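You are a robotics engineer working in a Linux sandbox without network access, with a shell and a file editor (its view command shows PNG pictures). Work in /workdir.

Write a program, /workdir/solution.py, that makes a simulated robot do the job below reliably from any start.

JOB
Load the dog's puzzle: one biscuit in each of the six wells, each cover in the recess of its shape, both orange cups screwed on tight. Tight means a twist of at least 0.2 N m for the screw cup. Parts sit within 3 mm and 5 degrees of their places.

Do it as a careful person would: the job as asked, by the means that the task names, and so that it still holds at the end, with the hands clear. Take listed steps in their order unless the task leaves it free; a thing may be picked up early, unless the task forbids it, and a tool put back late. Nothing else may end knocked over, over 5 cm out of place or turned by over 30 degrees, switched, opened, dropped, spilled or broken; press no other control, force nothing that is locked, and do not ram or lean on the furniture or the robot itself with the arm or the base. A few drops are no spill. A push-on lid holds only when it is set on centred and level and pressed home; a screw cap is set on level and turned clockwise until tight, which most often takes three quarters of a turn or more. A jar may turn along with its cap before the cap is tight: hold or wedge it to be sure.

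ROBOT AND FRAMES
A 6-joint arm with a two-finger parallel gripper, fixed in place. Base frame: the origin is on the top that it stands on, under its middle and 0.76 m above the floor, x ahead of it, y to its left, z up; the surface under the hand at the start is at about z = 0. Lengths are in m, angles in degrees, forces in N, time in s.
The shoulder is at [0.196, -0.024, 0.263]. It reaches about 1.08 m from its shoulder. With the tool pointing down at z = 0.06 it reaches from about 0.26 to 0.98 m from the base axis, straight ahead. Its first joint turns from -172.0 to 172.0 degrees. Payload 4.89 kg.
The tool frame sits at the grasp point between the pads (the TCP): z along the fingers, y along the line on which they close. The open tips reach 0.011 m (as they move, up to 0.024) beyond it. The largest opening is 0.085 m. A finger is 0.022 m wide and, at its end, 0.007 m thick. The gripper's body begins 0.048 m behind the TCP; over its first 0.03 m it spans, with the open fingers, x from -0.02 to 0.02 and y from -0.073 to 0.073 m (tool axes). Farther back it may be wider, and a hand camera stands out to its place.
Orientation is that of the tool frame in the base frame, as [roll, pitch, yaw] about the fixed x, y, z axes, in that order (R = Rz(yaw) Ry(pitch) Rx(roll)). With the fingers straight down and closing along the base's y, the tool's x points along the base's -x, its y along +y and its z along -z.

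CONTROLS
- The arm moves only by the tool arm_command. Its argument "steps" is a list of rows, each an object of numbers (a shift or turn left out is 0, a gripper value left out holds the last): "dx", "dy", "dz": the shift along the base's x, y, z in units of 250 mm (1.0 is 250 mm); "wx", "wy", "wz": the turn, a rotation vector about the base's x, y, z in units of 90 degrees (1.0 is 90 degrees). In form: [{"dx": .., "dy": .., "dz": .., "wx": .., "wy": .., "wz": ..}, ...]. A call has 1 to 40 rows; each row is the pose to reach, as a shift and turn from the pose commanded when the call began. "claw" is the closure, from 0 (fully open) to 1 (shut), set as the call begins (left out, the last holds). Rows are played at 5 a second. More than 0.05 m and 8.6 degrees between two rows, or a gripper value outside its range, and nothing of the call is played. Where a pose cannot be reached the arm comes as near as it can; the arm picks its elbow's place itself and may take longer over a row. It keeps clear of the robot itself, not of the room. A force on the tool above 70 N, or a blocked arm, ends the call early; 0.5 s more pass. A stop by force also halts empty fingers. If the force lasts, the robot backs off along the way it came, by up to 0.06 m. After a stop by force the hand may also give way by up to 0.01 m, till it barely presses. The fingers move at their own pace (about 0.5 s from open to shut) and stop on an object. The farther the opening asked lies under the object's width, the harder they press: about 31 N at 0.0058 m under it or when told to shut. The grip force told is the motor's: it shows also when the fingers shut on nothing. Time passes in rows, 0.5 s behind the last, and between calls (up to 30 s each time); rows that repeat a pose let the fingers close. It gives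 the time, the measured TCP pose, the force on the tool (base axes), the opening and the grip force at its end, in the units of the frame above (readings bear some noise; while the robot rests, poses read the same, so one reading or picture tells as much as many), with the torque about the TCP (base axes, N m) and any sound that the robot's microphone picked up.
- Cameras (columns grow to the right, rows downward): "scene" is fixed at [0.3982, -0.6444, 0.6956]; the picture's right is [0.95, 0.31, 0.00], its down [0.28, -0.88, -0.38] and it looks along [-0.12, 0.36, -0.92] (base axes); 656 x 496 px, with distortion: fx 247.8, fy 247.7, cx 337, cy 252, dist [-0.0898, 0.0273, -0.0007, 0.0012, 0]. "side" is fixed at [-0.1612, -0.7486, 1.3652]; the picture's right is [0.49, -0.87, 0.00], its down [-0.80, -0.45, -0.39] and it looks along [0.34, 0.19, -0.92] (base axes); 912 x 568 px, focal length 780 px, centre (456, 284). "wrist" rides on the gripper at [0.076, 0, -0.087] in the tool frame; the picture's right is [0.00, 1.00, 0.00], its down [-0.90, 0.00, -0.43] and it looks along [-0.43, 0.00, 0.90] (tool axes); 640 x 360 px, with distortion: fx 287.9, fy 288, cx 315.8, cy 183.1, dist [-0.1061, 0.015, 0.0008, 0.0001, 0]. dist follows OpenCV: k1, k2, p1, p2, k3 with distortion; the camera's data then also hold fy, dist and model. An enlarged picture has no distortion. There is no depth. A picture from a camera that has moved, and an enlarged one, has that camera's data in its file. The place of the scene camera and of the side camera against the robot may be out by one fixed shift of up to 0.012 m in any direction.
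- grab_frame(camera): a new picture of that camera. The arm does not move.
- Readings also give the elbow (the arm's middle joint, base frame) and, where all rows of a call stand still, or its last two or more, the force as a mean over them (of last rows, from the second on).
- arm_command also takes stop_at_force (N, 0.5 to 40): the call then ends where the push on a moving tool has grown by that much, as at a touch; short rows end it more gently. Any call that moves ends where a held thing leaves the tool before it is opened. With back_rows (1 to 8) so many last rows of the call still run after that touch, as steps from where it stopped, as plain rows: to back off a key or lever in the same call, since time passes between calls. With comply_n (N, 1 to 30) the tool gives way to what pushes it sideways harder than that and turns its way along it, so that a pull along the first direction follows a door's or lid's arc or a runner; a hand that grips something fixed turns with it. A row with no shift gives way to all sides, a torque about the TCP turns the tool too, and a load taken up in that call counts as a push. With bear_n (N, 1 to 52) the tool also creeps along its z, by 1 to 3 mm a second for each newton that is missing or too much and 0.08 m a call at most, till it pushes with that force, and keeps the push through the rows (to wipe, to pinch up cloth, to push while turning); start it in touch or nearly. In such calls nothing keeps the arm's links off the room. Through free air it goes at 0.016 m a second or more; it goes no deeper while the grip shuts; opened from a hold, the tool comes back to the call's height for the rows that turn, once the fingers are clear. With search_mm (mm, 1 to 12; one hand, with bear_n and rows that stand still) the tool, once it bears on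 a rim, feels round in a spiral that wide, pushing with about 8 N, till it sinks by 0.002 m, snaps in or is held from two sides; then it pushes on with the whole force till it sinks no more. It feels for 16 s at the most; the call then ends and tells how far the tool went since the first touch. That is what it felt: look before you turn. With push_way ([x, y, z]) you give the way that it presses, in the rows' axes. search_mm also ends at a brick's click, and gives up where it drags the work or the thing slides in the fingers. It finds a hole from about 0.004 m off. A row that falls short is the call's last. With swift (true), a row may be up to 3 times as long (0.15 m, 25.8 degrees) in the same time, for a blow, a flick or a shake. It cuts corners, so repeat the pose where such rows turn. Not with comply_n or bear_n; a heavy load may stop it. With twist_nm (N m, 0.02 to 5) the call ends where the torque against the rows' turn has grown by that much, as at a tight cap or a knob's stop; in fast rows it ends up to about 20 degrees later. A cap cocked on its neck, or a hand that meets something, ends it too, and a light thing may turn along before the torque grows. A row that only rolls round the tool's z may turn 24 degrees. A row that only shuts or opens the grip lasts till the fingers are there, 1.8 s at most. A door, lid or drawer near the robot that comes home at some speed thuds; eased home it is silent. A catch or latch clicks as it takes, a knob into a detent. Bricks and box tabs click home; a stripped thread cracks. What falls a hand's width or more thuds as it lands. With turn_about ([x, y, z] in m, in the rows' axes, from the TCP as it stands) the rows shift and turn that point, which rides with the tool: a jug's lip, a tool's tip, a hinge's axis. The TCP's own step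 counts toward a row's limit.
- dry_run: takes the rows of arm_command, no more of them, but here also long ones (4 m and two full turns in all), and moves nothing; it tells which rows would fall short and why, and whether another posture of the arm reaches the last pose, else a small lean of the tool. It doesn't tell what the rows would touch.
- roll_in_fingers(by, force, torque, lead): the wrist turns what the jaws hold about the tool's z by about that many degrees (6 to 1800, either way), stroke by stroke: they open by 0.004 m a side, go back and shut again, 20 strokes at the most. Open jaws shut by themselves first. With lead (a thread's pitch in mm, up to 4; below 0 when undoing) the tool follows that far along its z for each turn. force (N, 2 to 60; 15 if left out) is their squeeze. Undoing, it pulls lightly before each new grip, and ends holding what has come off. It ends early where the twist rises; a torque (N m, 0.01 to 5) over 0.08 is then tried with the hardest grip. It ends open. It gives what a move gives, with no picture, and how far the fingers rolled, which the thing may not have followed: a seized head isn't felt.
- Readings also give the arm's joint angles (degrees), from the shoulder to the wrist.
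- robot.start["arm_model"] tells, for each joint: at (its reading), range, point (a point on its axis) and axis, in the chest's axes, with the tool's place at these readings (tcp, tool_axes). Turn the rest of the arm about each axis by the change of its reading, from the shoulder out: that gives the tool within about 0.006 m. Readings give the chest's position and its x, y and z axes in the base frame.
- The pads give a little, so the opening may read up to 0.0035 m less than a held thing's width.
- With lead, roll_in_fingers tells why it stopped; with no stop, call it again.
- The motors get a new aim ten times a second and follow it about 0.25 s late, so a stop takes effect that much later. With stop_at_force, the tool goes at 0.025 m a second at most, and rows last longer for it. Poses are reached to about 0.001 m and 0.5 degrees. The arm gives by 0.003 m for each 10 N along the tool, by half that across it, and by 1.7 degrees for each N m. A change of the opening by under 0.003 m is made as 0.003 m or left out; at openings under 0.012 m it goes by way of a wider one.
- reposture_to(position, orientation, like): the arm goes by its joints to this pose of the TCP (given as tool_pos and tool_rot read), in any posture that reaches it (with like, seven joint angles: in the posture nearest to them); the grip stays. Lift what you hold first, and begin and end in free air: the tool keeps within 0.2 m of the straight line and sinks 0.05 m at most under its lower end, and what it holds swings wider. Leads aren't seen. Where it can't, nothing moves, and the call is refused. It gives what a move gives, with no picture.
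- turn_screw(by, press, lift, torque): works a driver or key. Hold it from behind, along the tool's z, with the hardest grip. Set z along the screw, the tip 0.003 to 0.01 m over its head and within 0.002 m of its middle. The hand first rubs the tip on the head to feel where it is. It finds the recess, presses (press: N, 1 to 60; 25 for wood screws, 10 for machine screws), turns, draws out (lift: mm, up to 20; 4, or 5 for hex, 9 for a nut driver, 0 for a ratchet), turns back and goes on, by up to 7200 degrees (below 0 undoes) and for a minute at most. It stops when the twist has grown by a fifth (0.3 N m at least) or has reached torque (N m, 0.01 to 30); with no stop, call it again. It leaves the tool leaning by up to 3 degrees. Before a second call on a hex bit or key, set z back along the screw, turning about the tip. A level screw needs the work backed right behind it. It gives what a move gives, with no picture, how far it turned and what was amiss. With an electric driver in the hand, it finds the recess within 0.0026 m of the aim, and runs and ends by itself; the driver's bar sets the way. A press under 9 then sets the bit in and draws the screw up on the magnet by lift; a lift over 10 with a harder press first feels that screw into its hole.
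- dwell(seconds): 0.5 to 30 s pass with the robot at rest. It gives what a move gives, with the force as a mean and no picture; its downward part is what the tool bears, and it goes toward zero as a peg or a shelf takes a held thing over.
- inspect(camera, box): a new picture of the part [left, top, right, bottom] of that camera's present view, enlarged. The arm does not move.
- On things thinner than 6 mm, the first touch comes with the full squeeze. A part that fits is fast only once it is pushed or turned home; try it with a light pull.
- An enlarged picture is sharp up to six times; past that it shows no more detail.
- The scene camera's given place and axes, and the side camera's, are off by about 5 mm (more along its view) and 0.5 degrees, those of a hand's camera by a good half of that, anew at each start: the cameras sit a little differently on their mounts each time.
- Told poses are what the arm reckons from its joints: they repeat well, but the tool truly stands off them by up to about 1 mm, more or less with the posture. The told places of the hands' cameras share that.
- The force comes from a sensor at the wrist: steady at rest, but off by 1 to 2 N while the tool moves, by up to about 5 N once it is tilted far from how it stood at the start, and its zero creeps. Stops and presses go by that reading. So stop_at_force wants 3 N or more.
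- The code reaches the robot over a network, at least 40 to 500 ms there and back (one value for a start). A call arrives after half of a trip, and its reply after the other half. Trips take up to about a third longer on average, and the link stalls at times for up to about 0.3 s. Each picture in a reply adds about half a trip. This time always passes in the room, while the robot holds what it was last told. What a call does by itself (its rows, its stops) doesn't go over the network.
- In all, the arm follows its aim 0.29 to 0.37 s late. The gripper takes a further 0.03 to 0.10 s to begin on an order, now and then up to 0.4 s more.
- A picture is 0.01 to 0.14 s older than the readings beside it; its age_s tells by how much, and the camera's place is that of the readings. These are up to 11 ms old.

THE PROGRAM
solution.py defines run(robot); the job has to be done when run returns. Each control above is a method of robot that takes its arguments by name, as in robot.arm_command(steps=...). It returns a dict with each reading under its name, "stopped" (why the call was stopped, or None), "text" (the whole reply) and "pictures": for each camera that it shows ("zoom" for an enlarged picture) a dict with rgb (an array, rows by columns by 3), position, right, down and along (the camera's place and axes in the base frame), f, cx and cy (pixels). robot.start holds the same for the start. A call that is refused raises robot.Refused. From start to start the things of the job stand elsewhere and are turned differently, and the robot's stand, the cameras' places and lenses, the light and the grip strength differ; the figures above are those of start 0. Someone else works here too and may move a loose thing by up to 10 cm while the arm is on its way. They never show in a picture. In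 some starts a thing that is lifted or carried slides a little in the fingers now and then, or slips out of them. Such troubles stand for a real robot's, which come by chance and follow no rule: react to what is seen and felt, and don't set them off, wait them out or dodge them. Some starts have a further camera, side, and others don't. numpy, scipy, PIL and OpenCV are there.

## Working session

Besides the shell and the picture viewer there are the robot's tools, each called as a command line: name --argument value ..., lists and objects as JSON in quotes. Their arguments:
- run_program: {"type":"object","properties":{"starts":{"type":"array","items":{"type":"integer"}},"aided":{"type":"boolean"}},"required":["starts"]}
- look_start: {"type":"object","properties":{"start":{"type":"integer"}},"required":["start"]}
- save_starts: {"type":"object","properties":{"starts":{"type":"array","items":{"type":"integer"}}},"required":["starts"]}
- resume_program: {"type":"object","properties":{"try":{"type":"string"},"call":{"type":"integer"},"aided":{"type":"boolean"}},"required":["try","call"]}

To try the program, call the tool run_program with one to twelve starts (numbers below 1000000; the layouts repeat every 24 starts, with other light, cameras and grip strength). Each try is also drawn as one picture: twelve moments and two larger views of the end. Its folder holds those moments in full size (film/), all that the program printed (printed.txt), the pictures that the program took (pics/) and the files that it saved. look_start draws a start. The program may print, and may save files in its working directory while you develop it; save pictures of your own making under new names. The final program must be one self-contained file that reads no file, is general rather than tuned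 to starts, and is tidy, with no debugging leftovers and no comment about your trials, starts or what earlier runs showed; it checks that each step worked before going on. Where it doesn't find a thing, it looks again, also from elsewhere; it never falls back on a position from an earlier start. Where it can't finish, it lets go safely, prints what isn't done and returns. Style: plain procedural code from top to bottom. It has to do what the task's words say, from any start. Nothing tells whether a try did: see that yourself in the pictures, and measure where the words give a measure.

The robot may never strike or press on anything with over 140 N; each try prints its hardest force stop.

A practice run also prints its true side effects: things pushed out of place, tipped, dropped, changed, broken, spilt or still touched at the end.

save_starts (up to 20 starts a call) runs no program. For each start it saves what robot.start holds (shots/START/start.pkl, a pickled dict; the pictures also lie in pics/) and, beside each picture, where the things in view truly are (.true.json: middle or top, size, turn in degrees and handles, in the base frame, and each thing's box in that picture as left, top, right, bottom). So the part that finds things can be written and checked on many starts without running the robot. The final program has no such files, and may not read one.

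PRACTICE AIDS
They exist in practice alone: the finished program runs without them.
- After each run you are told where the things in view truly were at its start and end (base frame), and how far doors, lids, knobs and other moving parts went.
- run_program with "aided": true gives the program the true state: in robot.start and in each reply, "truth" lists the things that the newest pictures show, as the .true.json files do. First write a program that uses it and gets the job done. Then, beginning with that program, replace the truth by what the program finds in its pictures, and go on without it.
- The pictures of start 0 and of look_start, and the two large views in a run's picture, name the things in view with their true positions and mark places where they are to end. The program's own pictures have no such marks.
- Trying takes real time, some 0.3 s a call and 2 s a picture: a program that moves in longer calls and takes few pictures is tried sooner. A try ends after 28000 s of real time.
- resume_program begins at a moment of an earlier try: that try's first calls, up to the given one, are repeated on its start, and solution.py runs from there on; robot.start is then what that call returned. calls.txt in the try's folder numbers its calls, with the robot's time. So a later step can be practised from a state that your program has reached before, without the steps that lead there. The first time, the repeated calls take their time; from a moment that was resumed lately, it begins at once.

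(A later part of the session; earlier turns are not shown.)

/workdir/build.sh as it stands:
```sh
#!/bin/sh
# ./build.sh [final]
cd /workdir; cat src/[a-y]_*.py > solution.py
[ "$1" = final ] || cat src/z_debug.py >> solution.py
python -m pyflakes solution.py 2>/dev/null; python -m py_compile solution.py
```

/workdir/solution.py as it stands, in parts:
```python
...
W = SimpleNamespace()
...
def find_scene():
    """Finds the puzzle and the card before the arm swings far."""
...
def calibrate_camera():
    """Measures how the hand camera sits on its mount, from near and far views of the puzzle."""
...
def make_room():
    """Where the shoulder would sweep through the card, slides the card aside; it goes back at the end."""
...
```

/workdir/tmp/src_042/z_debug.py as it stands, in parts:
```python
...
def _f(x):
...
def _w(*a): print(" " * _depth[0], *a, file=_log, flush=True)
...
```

View /workdir/tmp/a.png

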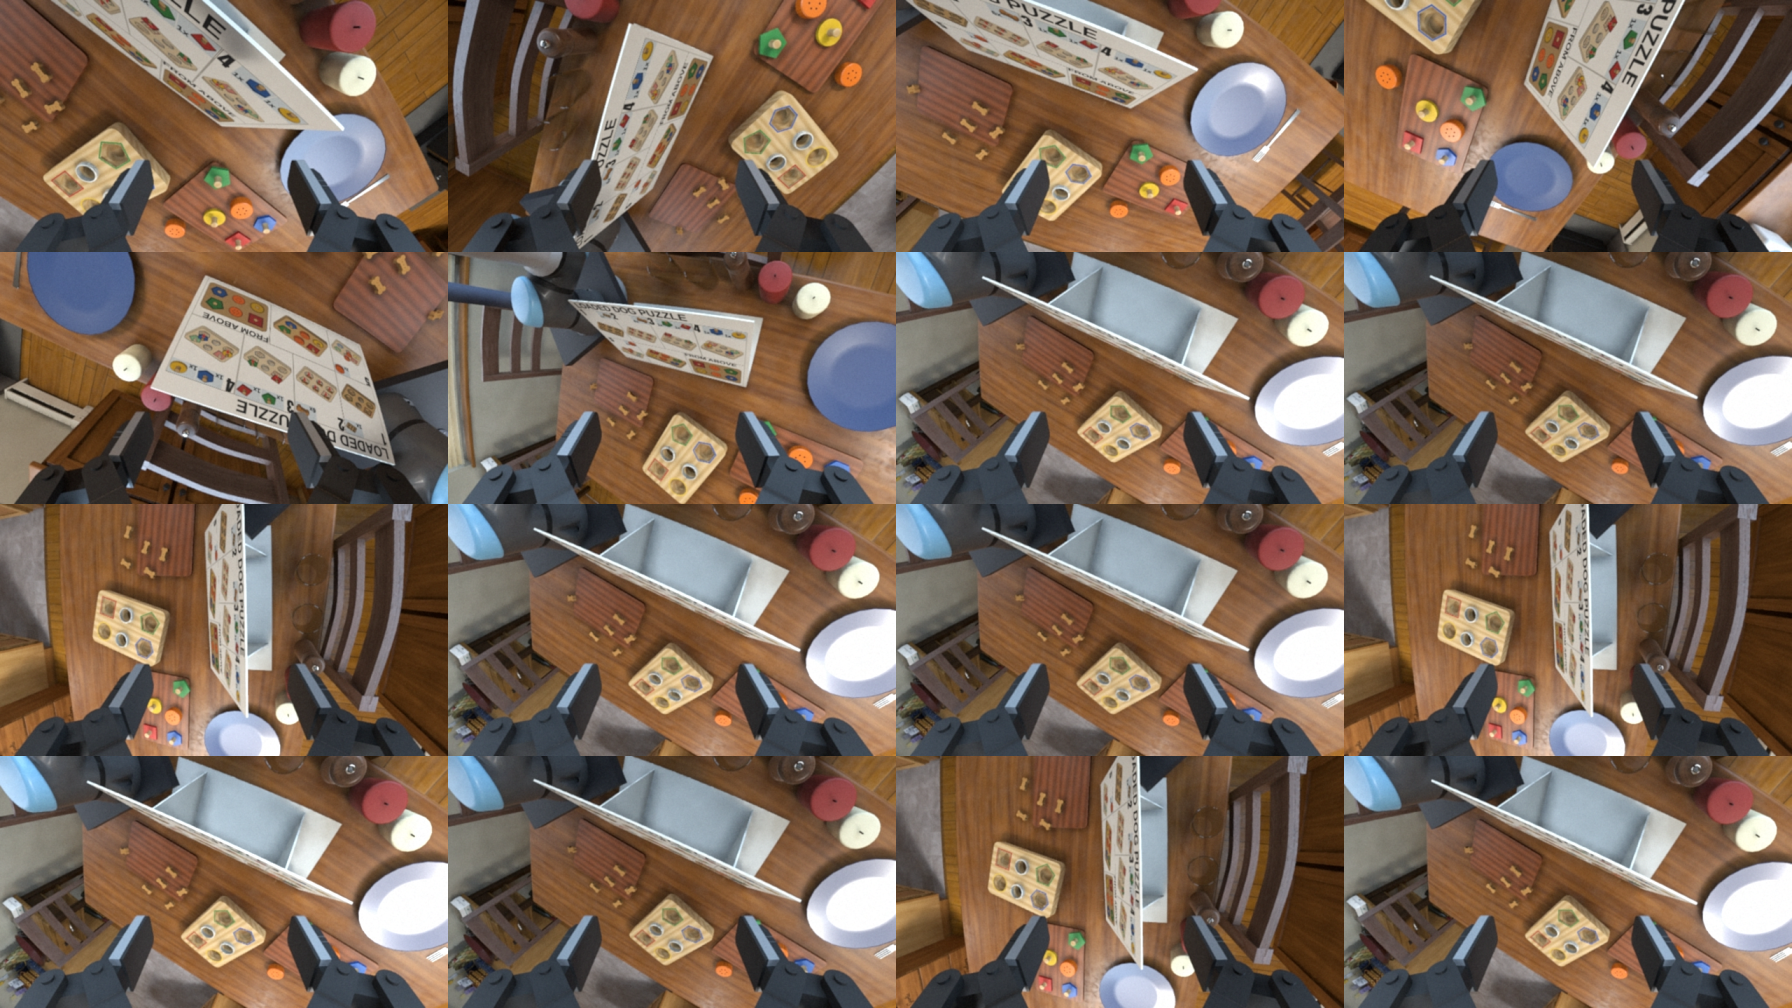

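View /workdir/runs/042_start211/film.png

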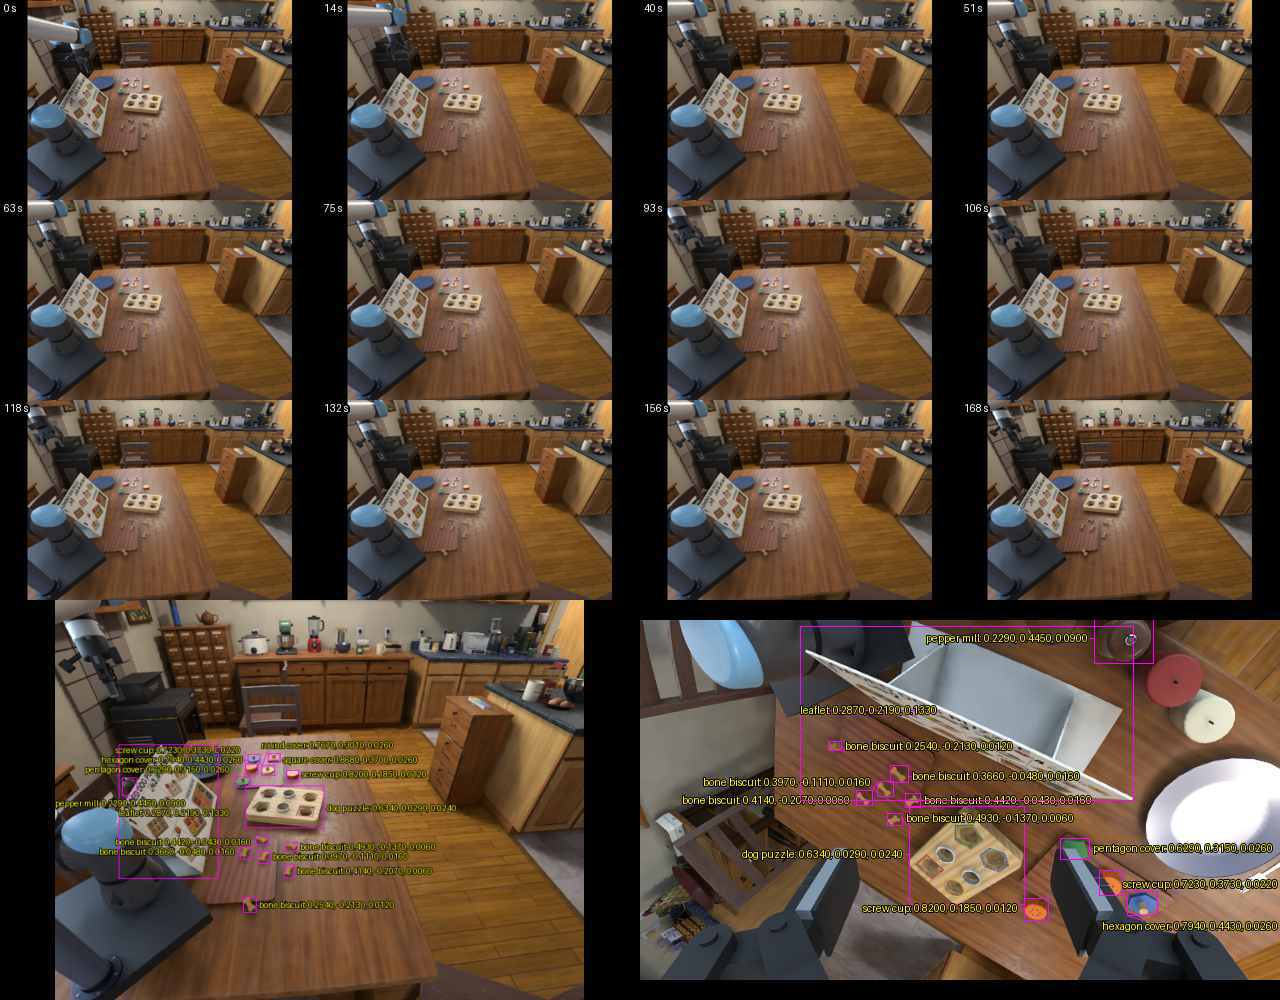

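```bash
cd /workdir; cat tmp/x_card.py; ./build.sh; cat > tmp/x_open.py <<'E'

_CAP[0] = 330
def load_puzzle(undone):
    undone.clear()
    find_scene(); _w("CARD", _f(W.card)); make_room(); calibrate_camera(); print("calibrated", W.reply["t"], "slid" if W.card_home is not None else ""); W.card_home = None
E
cat tmp/x_open.py >> solution.py
```

```text
def load_puzzle(undone):
    find_scene()
    print("CARD", _f(W.card))
    undone.clear()
```

run_program --starts '[211]' --aided true

```text
start 211: the program ran to its end; ended at 169 s after 130 calls; force stops 0; side effects: none; picture: runs/043_start211/film.png
truly, at the start (base frame, m): dog puzzle middle [0.634, 0.029, 0.024], turned 121.0 degrees; bone biscuit middle [0.366, -0.048, 0.016], turned -150.0 degrees; bone biscuit middle [0.442, -0.043, 0.016], turned -76.0 degrees; bone biscuit middle [0.254, -0.213, 0.012], turned -99.0 degrees; bone biscuit middle [0.493, -0.137, 0.006], turned -73.0 degrees; bone biscuit middle [0.397, -0.111, 0.016], turned 24.0 degrees; bone biscuit middle [0.414, -0.207, 0.006], turned -153.0 degrees; square cover middle [0.868, 0.37, 0.026], turned 45.0 degrees; pentagon cover middle [0.629, 0.315, 0.026], turned -29.0 degrees; round cover middle [0.767, 0.301, 0.026], turned 29.0 degrees; hexagon cover middle [0.794, 0.443, 0.026], turned 45.0 degrees; screw cup middle [0.82, 0.185, 0.012], turned -100.0 degrees; screw cup middle [0.723, 0.373, 0.022], turned 45.0 degrees; leaflet middle [0.287, 0.219, 0.133], turned 51.0 degrees; pepper mill middle [0.229, 0.445, 0.09], turned 145.0 degrees; pillar candle middle [0.296, 0.496, 0.067], turned 44.0 degrees
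truly, at the end (base frame, m): dog puzzle middle [0.634, 0.029, 0.024], turned 121.0 degrees; bone biscuit middle [0.366, -0.048, 0.016], turned -150.0 degrees; bone biscuit middle [0.442, -0.043, 0.016], turned -76.0 degrees; bone biscuit middle [0.254, -0.213, 0.012], turned -99.0 degrees; bone biscuit middle [0.493, -0.137, 0.006], turned -73.0 degrees; bone biscuit middle [0.397, -0.111, 0.016], turned 24.0 degrees; bone biscuit middle [0.414, -0.207, 0.006], turned -153.0 degrees; square cover middle [0.868, 0.37, 0.026], turned 45.0 degrees; pentagon cover middle [0.629, 0.315, 0.026], turned -29.0 degrees; round cover middle [0.767, 0.301, 0.026], turned 29.0 degrees; hexagon cover middle [0.794, 0.443, 0.026], turned 45.0 degrees; screw cup middle [0.82, 0.185, 0.012], turned -100.0 degrees; screw cup middle [0.723, 0.373, 0.022], turned 45.0 degrees; leaflet middle [0.287, 0.219, 0.133], turned 51.0 degrees; pepper mill middle [0.229, 0.445, 0.09], turned 145.0 degrees
The card does not show plainly; the arm keeps clear of its likeliest place.
The card could not be slid to its place.
Stopped: the puzzle was lost from sight.
The card could not be slid to its place.
The puzzle is loaded.
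```

```bash
cd /workdir; cut -c1-170 runs/043*/log.txt | head -60; grep -n 'look_at\|glance' runs/0{20_start139,29_start163,19_start115}/log.txt | cut -c1-140 | awk -F: '{c[$1]++; if(c[$1]<6) print}'
```

```text
 [0s #0] find_scene
  search puzzle sketch (v3,v5,v7,v9) (<635.8 32.2 0.0 y120.9 t0.0>,0.5342)
  search puzzle (v3,v5,v7,v9) (<633.8 29.8 0.0 y121.5 t0.0>,0.6189)
  search puzzle (v3,v5,v7,v9) (<633.3 28.8 0.0 y-60.4 t0.0>,0.2268)
  refine puzzle (<631.2 32.9 0.0 y121.8 t0.0>,0.9481)
   search card (v3,v5,v7,v9) (<362.9 158.0 0.0 y50.9 t0.0>,0.6588)
   refine card (<362.9 158.5 0.0 y51.0 t0.0>,0.8525)
  likeliest_card (<362.9 158.5 0.0 y51.0 t0.0>,0.6588)
  glance_at True [27.5  0.5  0.5 30.   0.  60. ]
   search card (v3,v5,v7,v9,v12) (<363.0 157.8 0.0 y50.9 t0.0>,0.6392)
   refine card (<362.9 158.3 0.0 y51.0 t0.0>,0.8623)
  likeliest_card (<362.9 158.3 0.0 y51.0 t0.0>,0.6392)
  [35s #12] look_at_card
   look_at True [ 44.8   0.4   0.4  16.5 -13.5  66.7]
   look_at True [ 44.8   0.4   0.4  16.5 -13.5  66.7]
    search card (v15,v18) (<368.3 166.3 0.0 y51.0 t0.0>,0.2516)
    refine card (<367.0 166.1 0.0 y50.6 t0.0>,0.33)
   likeliest_card (<367.0 166.1 0.0 y50.6 t0.0>,0.2516)
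   -> look_at_card False
  glance_at True [ 44.9   0.3   0.5  15.  -15.    0. ]
   search card (v3,v5,v7,v9,v12,v21) (<363.0 157.5 0.0 y50.8 t0.0>,0.6107)
   refine card (<362.8 158.4 0.0 y51.0 t0.0>,0.8155)
  likeliest_card (<362.8 158.4 0.0 y51.0 t0.0>,0.6107)
  [46s #21] look_at_card
   look_at True [ 44.8   0.4   0.4  16.5 -13.5  66.7]
   look_at True [ 44.8   0.4   0.4  16.5 -13.5  66.7]
    search card (v24,v27) (<367.3 164.8 0.0 y51.0 t0.0>,0.2545)
    refine card (<366.3 165.2 0.0 y50.6 t0.0>,0.34)
   likeliest_card (<366.3 165.2 0.0 y50.6 t0.0>,0.2545)
   -> look_at_card False
  glance_at True [ 44.7   0.3   0.5  15.  -15.   -0. ]
   search card (v3,v5,v7,v9,v12,v21,v30) (<363.1 157.8 0.0 y50.9 t0.0>,0.5925)
   refine card (<362.6 158.6 0.0 y50.9 t0.0>,0.7918)
  likeliest_card (<362.6 158.6 0.0 y50.9 t0.0>,0.5925)
  [58s #30] look_at_card
   look_at True [ 44.8   0.4   0.4  16.5 -13.5  66.7]
   look_at True [ 44.8   0.4   0.4  16.5 -13.5  66.7]
    search card (v33,v36) (<364.1 159.5 0.0 y51.0 t0.0>,0.2495)
    refine card (<363.2 161.3 0.0 y50.6 t0.0>,0.32)
   likeliest_card (<363.2 161.3 0.0 y50.6 t0.0>,0.2495)
   -> look_at_card False
  glance_at True [ 44.8   0.4   0.5  15.  -15.    0. ]
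   search card (v3,v5,v7,v9,v12,v21,v30,v39) (<363.2 157.4 0.0 y50.8 t0.0>,0.5817)
   refine card (<362.6 158.7 0.0 y50.9 t0.0>,0.7737)
  likeliest_card (<362.6 158.7 0.0 y50.9 t0.0>,0.5817)
  [70s #39] look_at_card
   look_at True [ 44.8   0.4   0.4  16.5 -13.5  66.7]
   look_at True [ 44.8   0.4   0.4  16.5 -13.5  66.7]
    search card (v42,v45) (<366.3 164.0 0.0 y50.9 t0.0>,0.252)
    refine card (<366.3 165.1 0.0 y50.6 t0.0>,0.34)
   likeliest_card (<366.3 165.1 0.0 y50.6 t0.0>,0.252)
   -> look_at_card False
  glance_at True [ 44.7   0.3   0.5  15.  -15.    0. ]
   search card (v3,v5,v7,v9,v12,v21,v30,v39) (<362.6 157.1 0.0 y50.8 t0.0>,0.5736)
   refine card (<362.2 158.8 0.0 y50.8 t0.0>,0.7508)
  likeliest_card (<362.2 158.8 0.0 y50.8 t0.0>,0.5736)
  [82s #48] look_at_card
   look_at True [ 44.9   0.4   0.4  16.5 -13.5  66.7]
   look_at True [ 44.9   0.4   0.4  16.5 -13.5  66.7]
    search card (v51,v54) (<375.4 175.4 0.0 y51.6 t0.0>,0.2416)
runs/020_start139/log.txt:10:   look_at False [  33.4    0.6    0.4    0.1    0.2 -135.2]
runs/020_start139/log.txt:12:  look_at True [ 45.    0.4   0.4  16.5 -13.6  66.1]
runs/020_start139/log.txt:13:  look_at True [ 45.2   0.4   0.4  16.5 -13.5  66.7]
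runs/020_start139/log.txt:17:   look_at True [ 45.1   0.4   0.4  16.5 -13.5  66.7]
runs/020_start139/log.txt:18:   look_at True [ 45.1   0.4   0.4  16.5 -13.5  66.7]
runs/029_start163/log.txt:10:   look_at False [  33.5    0.6    0.4   -0.1   -0.1 -134.9]
runs/029_start163/log.txt:12:  look_at True [ 44.5   0.4   0.4  16.5 -13.5  66.7]
runs/029_start163/log.txt:13:  look_at True [ 44.5   0.4   0.4  16.5 -13.5  66.7]
runs/029_start163/log.txt:17:   look_at True [ 46.2   0.4   0.4  16.5 -13.5  66.7]
runs/029_start163/log.txt:18:   look_at True [ 46.2   0.4   0.4  16.5 -13.5  66.7]
runs/019_start115/log.txt:10:   look_at False [  33.5    0.6    0.4    0.1   -0.3 -135.1]
runs/019_start115/log.txt:12:  look_at True [ 44.5   0.4   0.4  16.5 -13.5  66.7]
runs/019_start115/log.txt:13:  look_at True [ 44.5   0.4   0.4  16.5 -13.5  66.7]
runs/019_start115/log.txt:17:   look_at True [ 44.8   0.4   0.4  16.5 -13.5  66.7]
runs/019_start115/log.txt:18:   look_at True [ 44.8   0.4   0.4  16.5 -13.5  66.7]
```

```bash
cd /workdir && wc -l src/*.py && cat build.sh && cat tmp/x_open.py
```

```text
  173 src/a_geometry.py
  278 src/b_motion.py
   89 src/c_camera.py
  239 src/d_fit.py
  393 src/e_find.py
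  306 src/f_grasp.py
  118 src/g_card.py
  270 src/h_job.py
   94 src/z_debug.py
 1960 total
#!/bin/sh
# ./build.sh [final]
cd /workdir; cat src/[a-y]_*.py > solution.py
[ "$1" = final ] || cat src/z_debug.py >> solution.py
python -m pyflakes solution.py 2>/dev/null; python -m py_compile solution.py

_CAP[0] = 330
def load_puzzle(undone):
    undone.clear()
    find_scene(); _w("CARD", _f(W.card)); make_room(); calibrate_camera(); print("calibrated", W.reply["t"], "slid" if W.card_home is not None else ""); W.card_home = None
```

```bash
cd /workdir && cat src/g_card.py && grep -n "^def " src/e_find.py
```

```text
# ---------------------------------------------------------------- making room to work

# Nearer to the first joint than this, the arm is folded too tight to feel its way, or to turn a cup steadily.
NEAREST = {well: 0.357 if well in NECKS else 0.32 for well in WELLS}


def outlines_on_table():
    """Points round the boards and the parts that lie on the table."""
    things = [(part.pose, part.kind) for part in loose() if part.score > 0.45 and not on_puzzle(part.pose[:3, 3])]
    things += [(pose, name) for name, pose in W.props.items() if name != "plate"]
    return np.vstack([apply(pose, EDGES[name][:, :3]) for pose, name in things] + [W.arm.axis])


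def shoulder_gap(card):
    """The least room between the card and the shoulder while the arm works round the puzzle."""
    middle = np.degrees(np.arctan2(W.puzzle[1, 3] - W.arm.axis[1], W.puzzle[0, 3] - W.arm.axis[0]))
    upper = np.vstack([arm_spheres(pose_of([swing, 0.5, 0.1, 0, 0, 0]))[0]
                       for swing in np.arange(max(-110, middle - 80), middle + 45, 3)])
    return (gap_to(placed(card, [card_solid()])[0], upper[:, :3]) - upper[:, 3]).min()


def outward(card):
    """1 if the card's x axis points away from the robot, else -1."""
    return np.sign((card[:3, 3] - W.arm.axis) @ card[:3, 0])


def slide_card(goal):
    """Pinches the card's top edge, as near its middle as the arm can, and slides the card to the goal."""
    for _ in range(3):
        if not look_at_card():
            continue
        if distance(W.card, goal) < 0.008:
            return
        card, way = W.card, goal[:3, 3] - W.card[:3, 3]
        for along, yaw in product(outward(card) * np.array([0, 0.045, 0.09]), (0, 180)):
            edge = card @ CARD_FACE @ shift(along, SHEET - 0.002, -0.0015)
            pinch = edge @ turn(x=-90) @ turn(z=yaw) @ POINTING_DOWN
            if travel(pinch @ shift(z=-0.045), 0.035, then=[pinch, shift(*way) @ pinch]):
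                if not feel_to(pinch, 3.0):
                    set_opening(0.0)
                    feel_to(shift(*way) @ W.tool, 10.0)
                    W.card = shift(*(W.tool - pinch)[:2, 3]) @ card
                    set_opening(0.035)
                follow(line(W.tool, W.tool @ shift(z=-0.06), 0.015))
                break
    if not look_at_card() or distance(W.card, goal) > 0.02:
        print("The card could not be slid to its place.")


def make_room():
    """Where the shoulder would sweep through the card, slides the card aside; it goes back at the end."""
    if shoulder_gap(W.card) > 0.002:
        return
    survey(max(lookouts()[:2], key=np.linalg.norm), 0.36, props=True)
    things = np.vstack([outlines_on_table(), apply(W.puzzle, EDGES["puzzle sketch"][:, :3])])
    for back in (0.004, 0.012, 0.022):
        goals = [W.card @ shift(outward(W.card) * along, back) for along in np.arange(0.01, 0.155, 0.005)]
        goal = next((goal for goal in goals if shoulder_gap(goal) > 0.012), goals[-1])
        if gap_to(placed(goal, [card_solid()])[0], things).min() > 0.008:
            break
    W.card_home = W.card
    slide_card(goal)


def put_card_back():
    if W.card_home is not None:
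        slide_card(W.card_home)


def range_of(well, puzzle):
    return np.linalg.norm((apply(puzzle, [*WELLS[well], 0]) - W.arm.axis)[:2])


def puzzle_can_slide(goal):
    """Whether the puzzle's way to the goal is clear, with room left for the hand beside the card."""
    things, rim = outlines_on_table(), EDGES["puzzle sketch"][:, :3] * [1, 1, 0]
    least = min(0.008, gap_to_puzzle(things).min() - 0.001)
    return all(gap_to(placed(pose, puzzle_solids())[0], things).min() > least
               and all(gap_to(solid, apply(pose, rim)).min() > 0.02 for solid in STAND + card_solids())
               for pose in line(W.puzzle, goal, 0.02))


def slide_puzzle(goal):
    """Slides the puzzle to the goal by the neck that is farther from the robot."""
    neck = max(NECKS, key=lambda neck: range_of(neck, W.puzzle))
    look_into(neck)
    pose = reach_over(well_pose(neck, BY_NECK.height), BY_NECK.opening, unit((goal - W.puzzle)[:3, 3]))
    if not feel_to(pose) and squeeze(BY_NECK):
        grip = inverse(W.tool) @ W.puzzle
        feel_to(shift(z=W.puzzle[2, 3] - goal[2, 3]) @ goal @ inverse(grip), 25.0)
        set_puzzle(W.tool @ grip)
    set_opening(BY_NECK.opening)
    draw_back()
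    look_into(neck)


def bring_in_reach(well):
    """If this well is too near the robot, slides the puzzle out as little as will do for all wells."""
    def cost(goal):
        too_near = max(NEAREST[name] - range_of(name, goal) for name in WELLS)
        return 20 * max(0.0, too_near) + distance(goal, W.puzzle) + 0.001 * angle_between(goal, W.puzzle)

    if range_of(well, W.puzzle) > NEAREST[well] - 0.009:
        return
    goals = sorted(pose_grid(W.puzzle, 0.13, 0.01, range(-20, 21, 5)), key=cost)
    goal = next(filter(puzzle_can_slide, goals), W.puzzle)
    if distance(goal, W.puzzle) > 0.005:
        if W.puzzle_home is None:
            W.puzzle_home = W.puzzle
        slide_puzzle(goal)


def put_puzzle_back():
    home, W.puzzle_home = W.puzzle_home, None
    if home is not None and puzzle_can_slide(home):
        slide_puzzle(home)


9:def colours_at(view, points):
13:def looks_like(kind, pose, view):
23:def gap_to_puzzle(points):
27:def on_puzzle(points):
31:def in_work_area(point, margin=0.0):
37:def ground_under(point):
45:def screens_for(part=None):
54:def likely_spots(kind, view, centre, half):
72:def tilts_of(pose, kind):
80:def fit_rim(kind, views, place, screens):
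96:def flipped(pose, kind):
100:def sightings(kind, view, centre, half):
110:def parts_in(view, kind, centre, half):
129:def note_parts(view, centre, half):
153:def loose(kind=None):
159:def note_props(view, centre):
170:def survey(point, span, props=False):
181:def lookouts():
190:def close_look(part):
194:def measure_part(part, views):
216:def shows_top(part, view):
222:def measure_fallen(part):
237:def well_pose(name, height):
241:def set_puzzle(pose):
249:def look_around(swing, reach):
260:def spot_puzzle(views, centre, half, calibrate=False):
273:def paper_view(view):
280:def paper_shares(poses, views):
292:def likeliest_card(views, poses):
300:def look_at_card():
312:def find_card(views):
328:def note_white(views):
336:def find_scene():
347:def calibrate_camera():
364:def find_puzzle_again():
371:def check_puzzle():
382:def look_into(well):
```

```bash
cd /workdir && sed -n 245,393p src/e_find.py && cat src/c_camera.py
```

```text
            part.pose = pose @ inverse(W.puzzle) @ part.pose
    W.puzzle = pose


def look_around(swing, reach):
    """Four pictures from high up, the hand turned by a quarter between them."""
    posture = posture_of(W.tool)
    follow(sweep(posture, np.r_[posture[:2], max(posture[2], 0.33), posture[3:]]))
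    views = []
    for spin in np.array([135, 45, -45, -135]) * (1 if posture[5] > 0 else -1):
        follow(sweep(posture_of(W.tool), np.array([swing, np.clip(reach, 0.35, 0.7), 0.40, 0, 0, spin])))
        views.append(snap())
    return views


def spot_puzzle(views, centre, half, calibrate=False):
    """Searches the views for the puzzle; tells whether they show it."""
    poses = pose_grid(shift(*centre[:2]), half, 0.02, range(0, 180, 10))
    rough, _ = search("puzzle sketch", views, poses, 0.012, 0.004)
    screens = STAND + card_solids()
    pose, _ = max((search("puzzle", views, np.array([rough @ turn(z=yaw)]), 0.008, 0.002, screens=screens)
                   for yaw in (0, 180)), key=lambda fit: fit[1])
    pose, share = refine("puzzle", views, pose, 0.006, screens=screens, calibrate=calibrate)
    if share > 0.55:
        set_puzzle(pose)
    return share > 0.55


def paper_view(view):
    """The view with 1 where it shows the colour of paper and 0 where it does not."""
    red, green, blue = np.moveaxis(view.image - W.white, 2, 0)
    paper = np.exp(-((red - green) ** 2 + (green - blue) ** 2) / 0.09) * np.clip((green + 1.4) / 0.6, 0, 1)
    return SimpleNamespace(**{**vars(view), "image": np.dstack([paper] * 3).astype(np.float32)})


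def paper_shares(poses, views):
    """For each pose of the card: how much of it the views show, and in the colour of paper."""
    skin = np.array([[x, share * y, share * z] for x in np.linspace(-0.19, 0.19, 7) for share in (0.15, 0.4, 0.65, 0.9)
                     for y, z in ((CARD_LEAN, CARD_TOP), (CARD_FOOT, 0))])
    points, total, count = skin @ poses[:, :3, :3].transpose(0, 2, 1) + poses[:, None, :3, 3], 0, 0
    for view in views:
        pixels = project(view, points)
        seen = in_picture(view, pixels)
        total, count = total + (sample(view.image, pixels)[..., 0] * seen).sum(axis=1), count + seen.sum(axis=1)
    return total / np.maximum(count, len(skin))


def likeliest_card(views, poses):
    """The place of the card near these poses that fits the views best, and its score."""
    views = [paper_view(view) for view in views]
    poses = poses[np.argsort(-paper_shares(poses, views))[:len(poses) // 8]]
    pose, score = search("card", views, poses, 0.015, 0.002)
    return refine("card", views, pose, 0.004)[0], score * min(1.0, paper_shares(pose[None], views)[0] / 0.6) ** 2


def look_at_card():
    """Measures the card anew from the front; tells whether the pictures show it about where it was."""
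    poses = np.array([W.card @ shift(along, back) @ turn(z=yaw) for along, back, yaw
                      in product(np.linspace(-0.14, 0.14, 29), np.linspace(-0.03, 0.03, 7), range(-12, 13, 3))])
    slants = [W.card[:3, :3] @ [aside, 0.4, -1] for aside in (-0.25, 0.25)]
    views = [snap() for slant in slants if look_at(apply(W.card, CARD_MIDDLE), 0.42, slant, -W.card[:3, 1], 0.7)]
    pose, score = likeliest_card(views, poses) if views else (None, 0.0)
    if score > 0.3:
        W.card = pose
    return score > 0.3


def find_card(views):
    """Glances at the likeliest place of the card, which faces the puzzle, till a look from the front bears it out."""
    poses = pose_grid(W.puzzle, 0.4, 0.025, range(0, 360, 6))
    towards = np.einsum("nij,ni->nj", poses[:, :3, :3], W.puzzle[:3, 3] - poses[:, :3, 3])
    poses = poses[(towards[:, 1] < -0.08) & (abs(towards[:, 0]) < 0.28)]
    W.card, _ = likeliest_card(views, poses)
    for looks in range(8):
        guess, W.card = W.card, None
        if glance_at(apply(guess, CARD_MIDDLE)):
            views.append(snap())
        W.card, score = likeliest_card(views, poses)
        if distance(guess, W.card) < 0.05 and score > 0.27 - 0.03 * looks and look_at_card():
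            return
    print("The card does not show plainly; the arm keeps clear of its likeliest place.")


def note_white(views):
    """Takes the camera's colour cast from the puzzle's bare wood."""
    bare = apply(W.puzzle, [[x, y, PUZZLE_TOP] for x in (-0.044, 0.044) for y in (-0.08, -0.01, 0, 0.01, 0.08)])
    wood = [colours_at(view, bare)[in_picture(view, project(view, bare)) & ~hidden(bare, view.camera[:3, 3], view.hand)]
            for view in views]
    W.white = np.median(np.vstack(wood), axis=0) - WOOD


def find_scene():
    """Finds the puzzle and the card before the arm swings far."""
    swing, reach = posture_of(W.tool)[:2]
    for blind_swing in (0, 20, -20, 50, -50, 80):
        views = look_around(np.clip(swing + blind_swing, LEAST_SWING, 105), reach)
        if spot_puzzle(views, W.tool[:3, 3], 0.6, calibrate=True):
            note_white(views)
            return find_card(views)
    raise Missing("the puzzle was not found")


def calibrate_camera():
    """Measures how the hand camera sits on its mount, from near and far views of the puzzle."""
    for _ in range(3):
        views, before, facing = [], W.mount_error, unit(W.tool[:3, 0] * [1, 1, 0])
        for span, yaw in ((0.33, 0), (0.16, 0), (0.16, 120), (0.16, 240)):
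            if look_at(apply(W.puzzle, [0, 0, PUZZLE_TOP]), span, facing=apply(turn(z=yaw), facing), strictness=0.2):
                views.append(snap())
        pose, _ = refine("puzzle", views, W.puzzle, 0.006, screens=screens_for(), calibrate=True)
        pose, share = refine("puzzle", views, pose, 0.002, screens=screens_for(), calibrate=True)
        if share > 0.85:
            set_puzzle(pose)
            note_white(views)
            return
        W.mount_error = before
        find_puzzle_again()


def find_puzzle_again():
    for slant in ((0, 0, -1), (0.4, 0, -1), (0, 0.4, -1), (-0.3, -0.3, -1)):
        if look_at(W.puzzle[:3, 3], 0.38, slant) and spot_puzzle([snap()], W.puzzle[:3, 3], 0.24):
            return
    raise Failed("the puzzle was lost from sight")


def check_puzzle():
    """Measures the puzzle anew from close by; tells whether the picture shows it about where it was."""
    view, screens = snap(), screens_for()
    pose, share = refine("puzzle", [view], W.puzzle, 0.005, screens=screens)
    pose, share = refine("puzzle", [view], pose, 0.002, RAISED, screens)
    seen = share > 0.65 and abs(pose[2, 3]) < 0.004
    if seen:
        set_puzzle(pose)
    return seen


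def look_into(well):
    """Brings the hand camera straight over a well, following the puzzle if that has moved."""
    for _ in range(3):
        before = W.puzzle
        if look_at(well_pose(well, WELL_FLOOR)[:3, 3], 0.17, strictness=2.0) and check_puzzle():
            if distance(before, W.puzzle) < 0.004:
                return
        else:
            find_puzzle_again()
    raise Failed("the well could not be looked into")


# ---------------------------------------------------------------- pictures

def make_view(picture):
    """A picture of the hand camera, whose steady place also tells best where the tool stands."""
    told = shift(*picture["position"])
    told[:3, :3] = np.array([picture["right"], picture["down"], picture["along"]]).T
    W.mountings.append(inverse(W.reading) @ told)
    W.tool = told @ inverse(np.mean(W.mountings, axis=0))
    smooth = cv2.GaussianBlur(picture["rgb"].astype(np.float32), (0, 0), 0.8)
    return SimpleNamespace(
        told=told, camera=told @ W.mount_error, image=np.log(smooth + 12), size=np.array(smooth.shape[1::-1]),
        focal=np.array([picture["f"], picture.get("fy", picture["f"])]), dist=picture.get("dist", np.zeros(5)),
        centre=np.array([picture["cx"], picture["cy"]]), hand=placed(W.tool, hand_solids(W.opening)))


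def project(view, points):
    """Pixels of base-frame points; what lies far outside the view lands far outside the picture."""
    local = (points - view.camera[:3, 3]) @ view.camera[:3, :3]
    depth = np.maximum(local[..., 2], 1e-6)
    x, y = local[..., 0] / depth, local[..., 1] / depth
    k1, k2, p1, p2, _ = view.dist
    r2 = np.minimum(x * x + y * y, 3.0)
    radial = 1 + k1 * r2 + k2 * r2 * r2
    bent = np.stack([x * radial + 2 * p1 * x * y + p2 * (r2 + 2 * x * x),
                     y * radial + 2 * p2 * x * y + p1 * (r2 + 2 * y * y)], axis=-1)
    return np.clip(bent * view.focal + view.centre, -9999, 9999)


def in_picture(view, pixels, margin=2):
    return ((pixels > margin) & (pixels < view.size - 1 - margin)).all(axis=-1)


def sample(image, pixels):
    return cv2.remap(image, pixels.astype(np.float32), None, cv2.INTER_LINEAR, borderMode=cv2.BORDER_REPLICATE)


def snap():
    return make_view(W.robot.grab_frame(camera="wrist")["pictures"]["wrist"])


def snap_close(point, radius):
    """An enlarged picture of the hand camera round a point."""
    lens = SimpleNamespace(**{**vars(W.lens), "camera": W.tool @ np.mean(W.mountings, axis=0) @ W.mount_error})
    middle = project(lens, point)
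    half = min(lens.focal[1] * radius / np.linalg.norm(point - lens.camera[:3, 3]), lens.size[1] / 2 - 2)
    half = half * lens.size / lens.size[1]
    middle = np.clip(middle, half, lens.size - half)
    window = [int(value) for value in np.r_[middle - half, middle + half]]
    return make_view(W.robot.inspect(camera="wrist", box=window)["pictures"]["zoom"])


def askew(pose, direction):
    """The angle between this direction and the hand camera's line of sight with the tool at the pose."""
    return np.degrees(np.arccos(np.clip(pose[:3, :3] @ SIGHT @ unit(np.array(direction, float)), -1, 1)))


def glance_at(point):
    """Leans the raised hand till its camera points at the point; the arm hardly swings for it."""
    def cost(pose):
        way = point - apply(pose, CAMERA_AT)
        return (askew(pose, way) + 60 * abs(np.linalg.norm(way) - 0.65) + 0.15 * (180 - tilt_of(pose))
                + 0.03 * wrist_turn(pose))

    swing, leans = max(posture_of(W.tool)[0], LEAST_SWING), range(-45, 46, 15)
    poses = [pose_of([swing, reach, 0.5, pitch, roll, spin])
             for reach, pitch, roll, spin in product((0.35, 0.5, 0.65), leans, leans, range(-150, 151, 30))]
    return any(map(travel, sorted(poses, key=cost)[:40]))


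def look_at(point, span, slant=(0, 0, -1), facing=None, strictness=1.0):
    """Brings the hand camera to `span` from the point, looking as nearly along `slant` as it can.

    With `facing`, the picture's downward direction is to be that one.
    """
    swing = np.degrees(np.arctan2(point[1] - W.arm.axis[1], point[0] - W.arm.axis[0]))
    choices = []
    for spin, pitch, roll in product(range(0, 360, 30), (-45, -30, -15, 0, 15, 30), (-30, -15, 0, 15, 30, 45)):
        pose = turn(z=swing) @ turn(y=pitch, x=roll) @ turn(z=spin) @ POINTING_DOWN
        pose[:3, 3] = point - pose[:3, :3] @ (CAMERA_AT + span * SIGHT)
        cost = strictness * askew(pose, slant) + 0.3 * np.hypot(pitch, roll) + 0.06 * wrist_turn(pose)
        choices.append((cost + (0 if facing is None else 40 * (1 + pose[:3, 0] @ facing)), pose))
    opening = W.opening if W.held else FULL_OPENING
    spheres, solids, screens = moving_spheres(opening), obstacles(), STAND + card_solids()
    clear = (pose for _, pose in sorted(choices, key=lambda choice: choice[0])
             if clearance(pose, spheres, solids) > 0.01
             and not hidden(point[None], apply(pose, CAMERA_AT), screens, -0.003))
    return any(travel(pose, None if W.held else opening) for pose in islice(clear, 8))
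```

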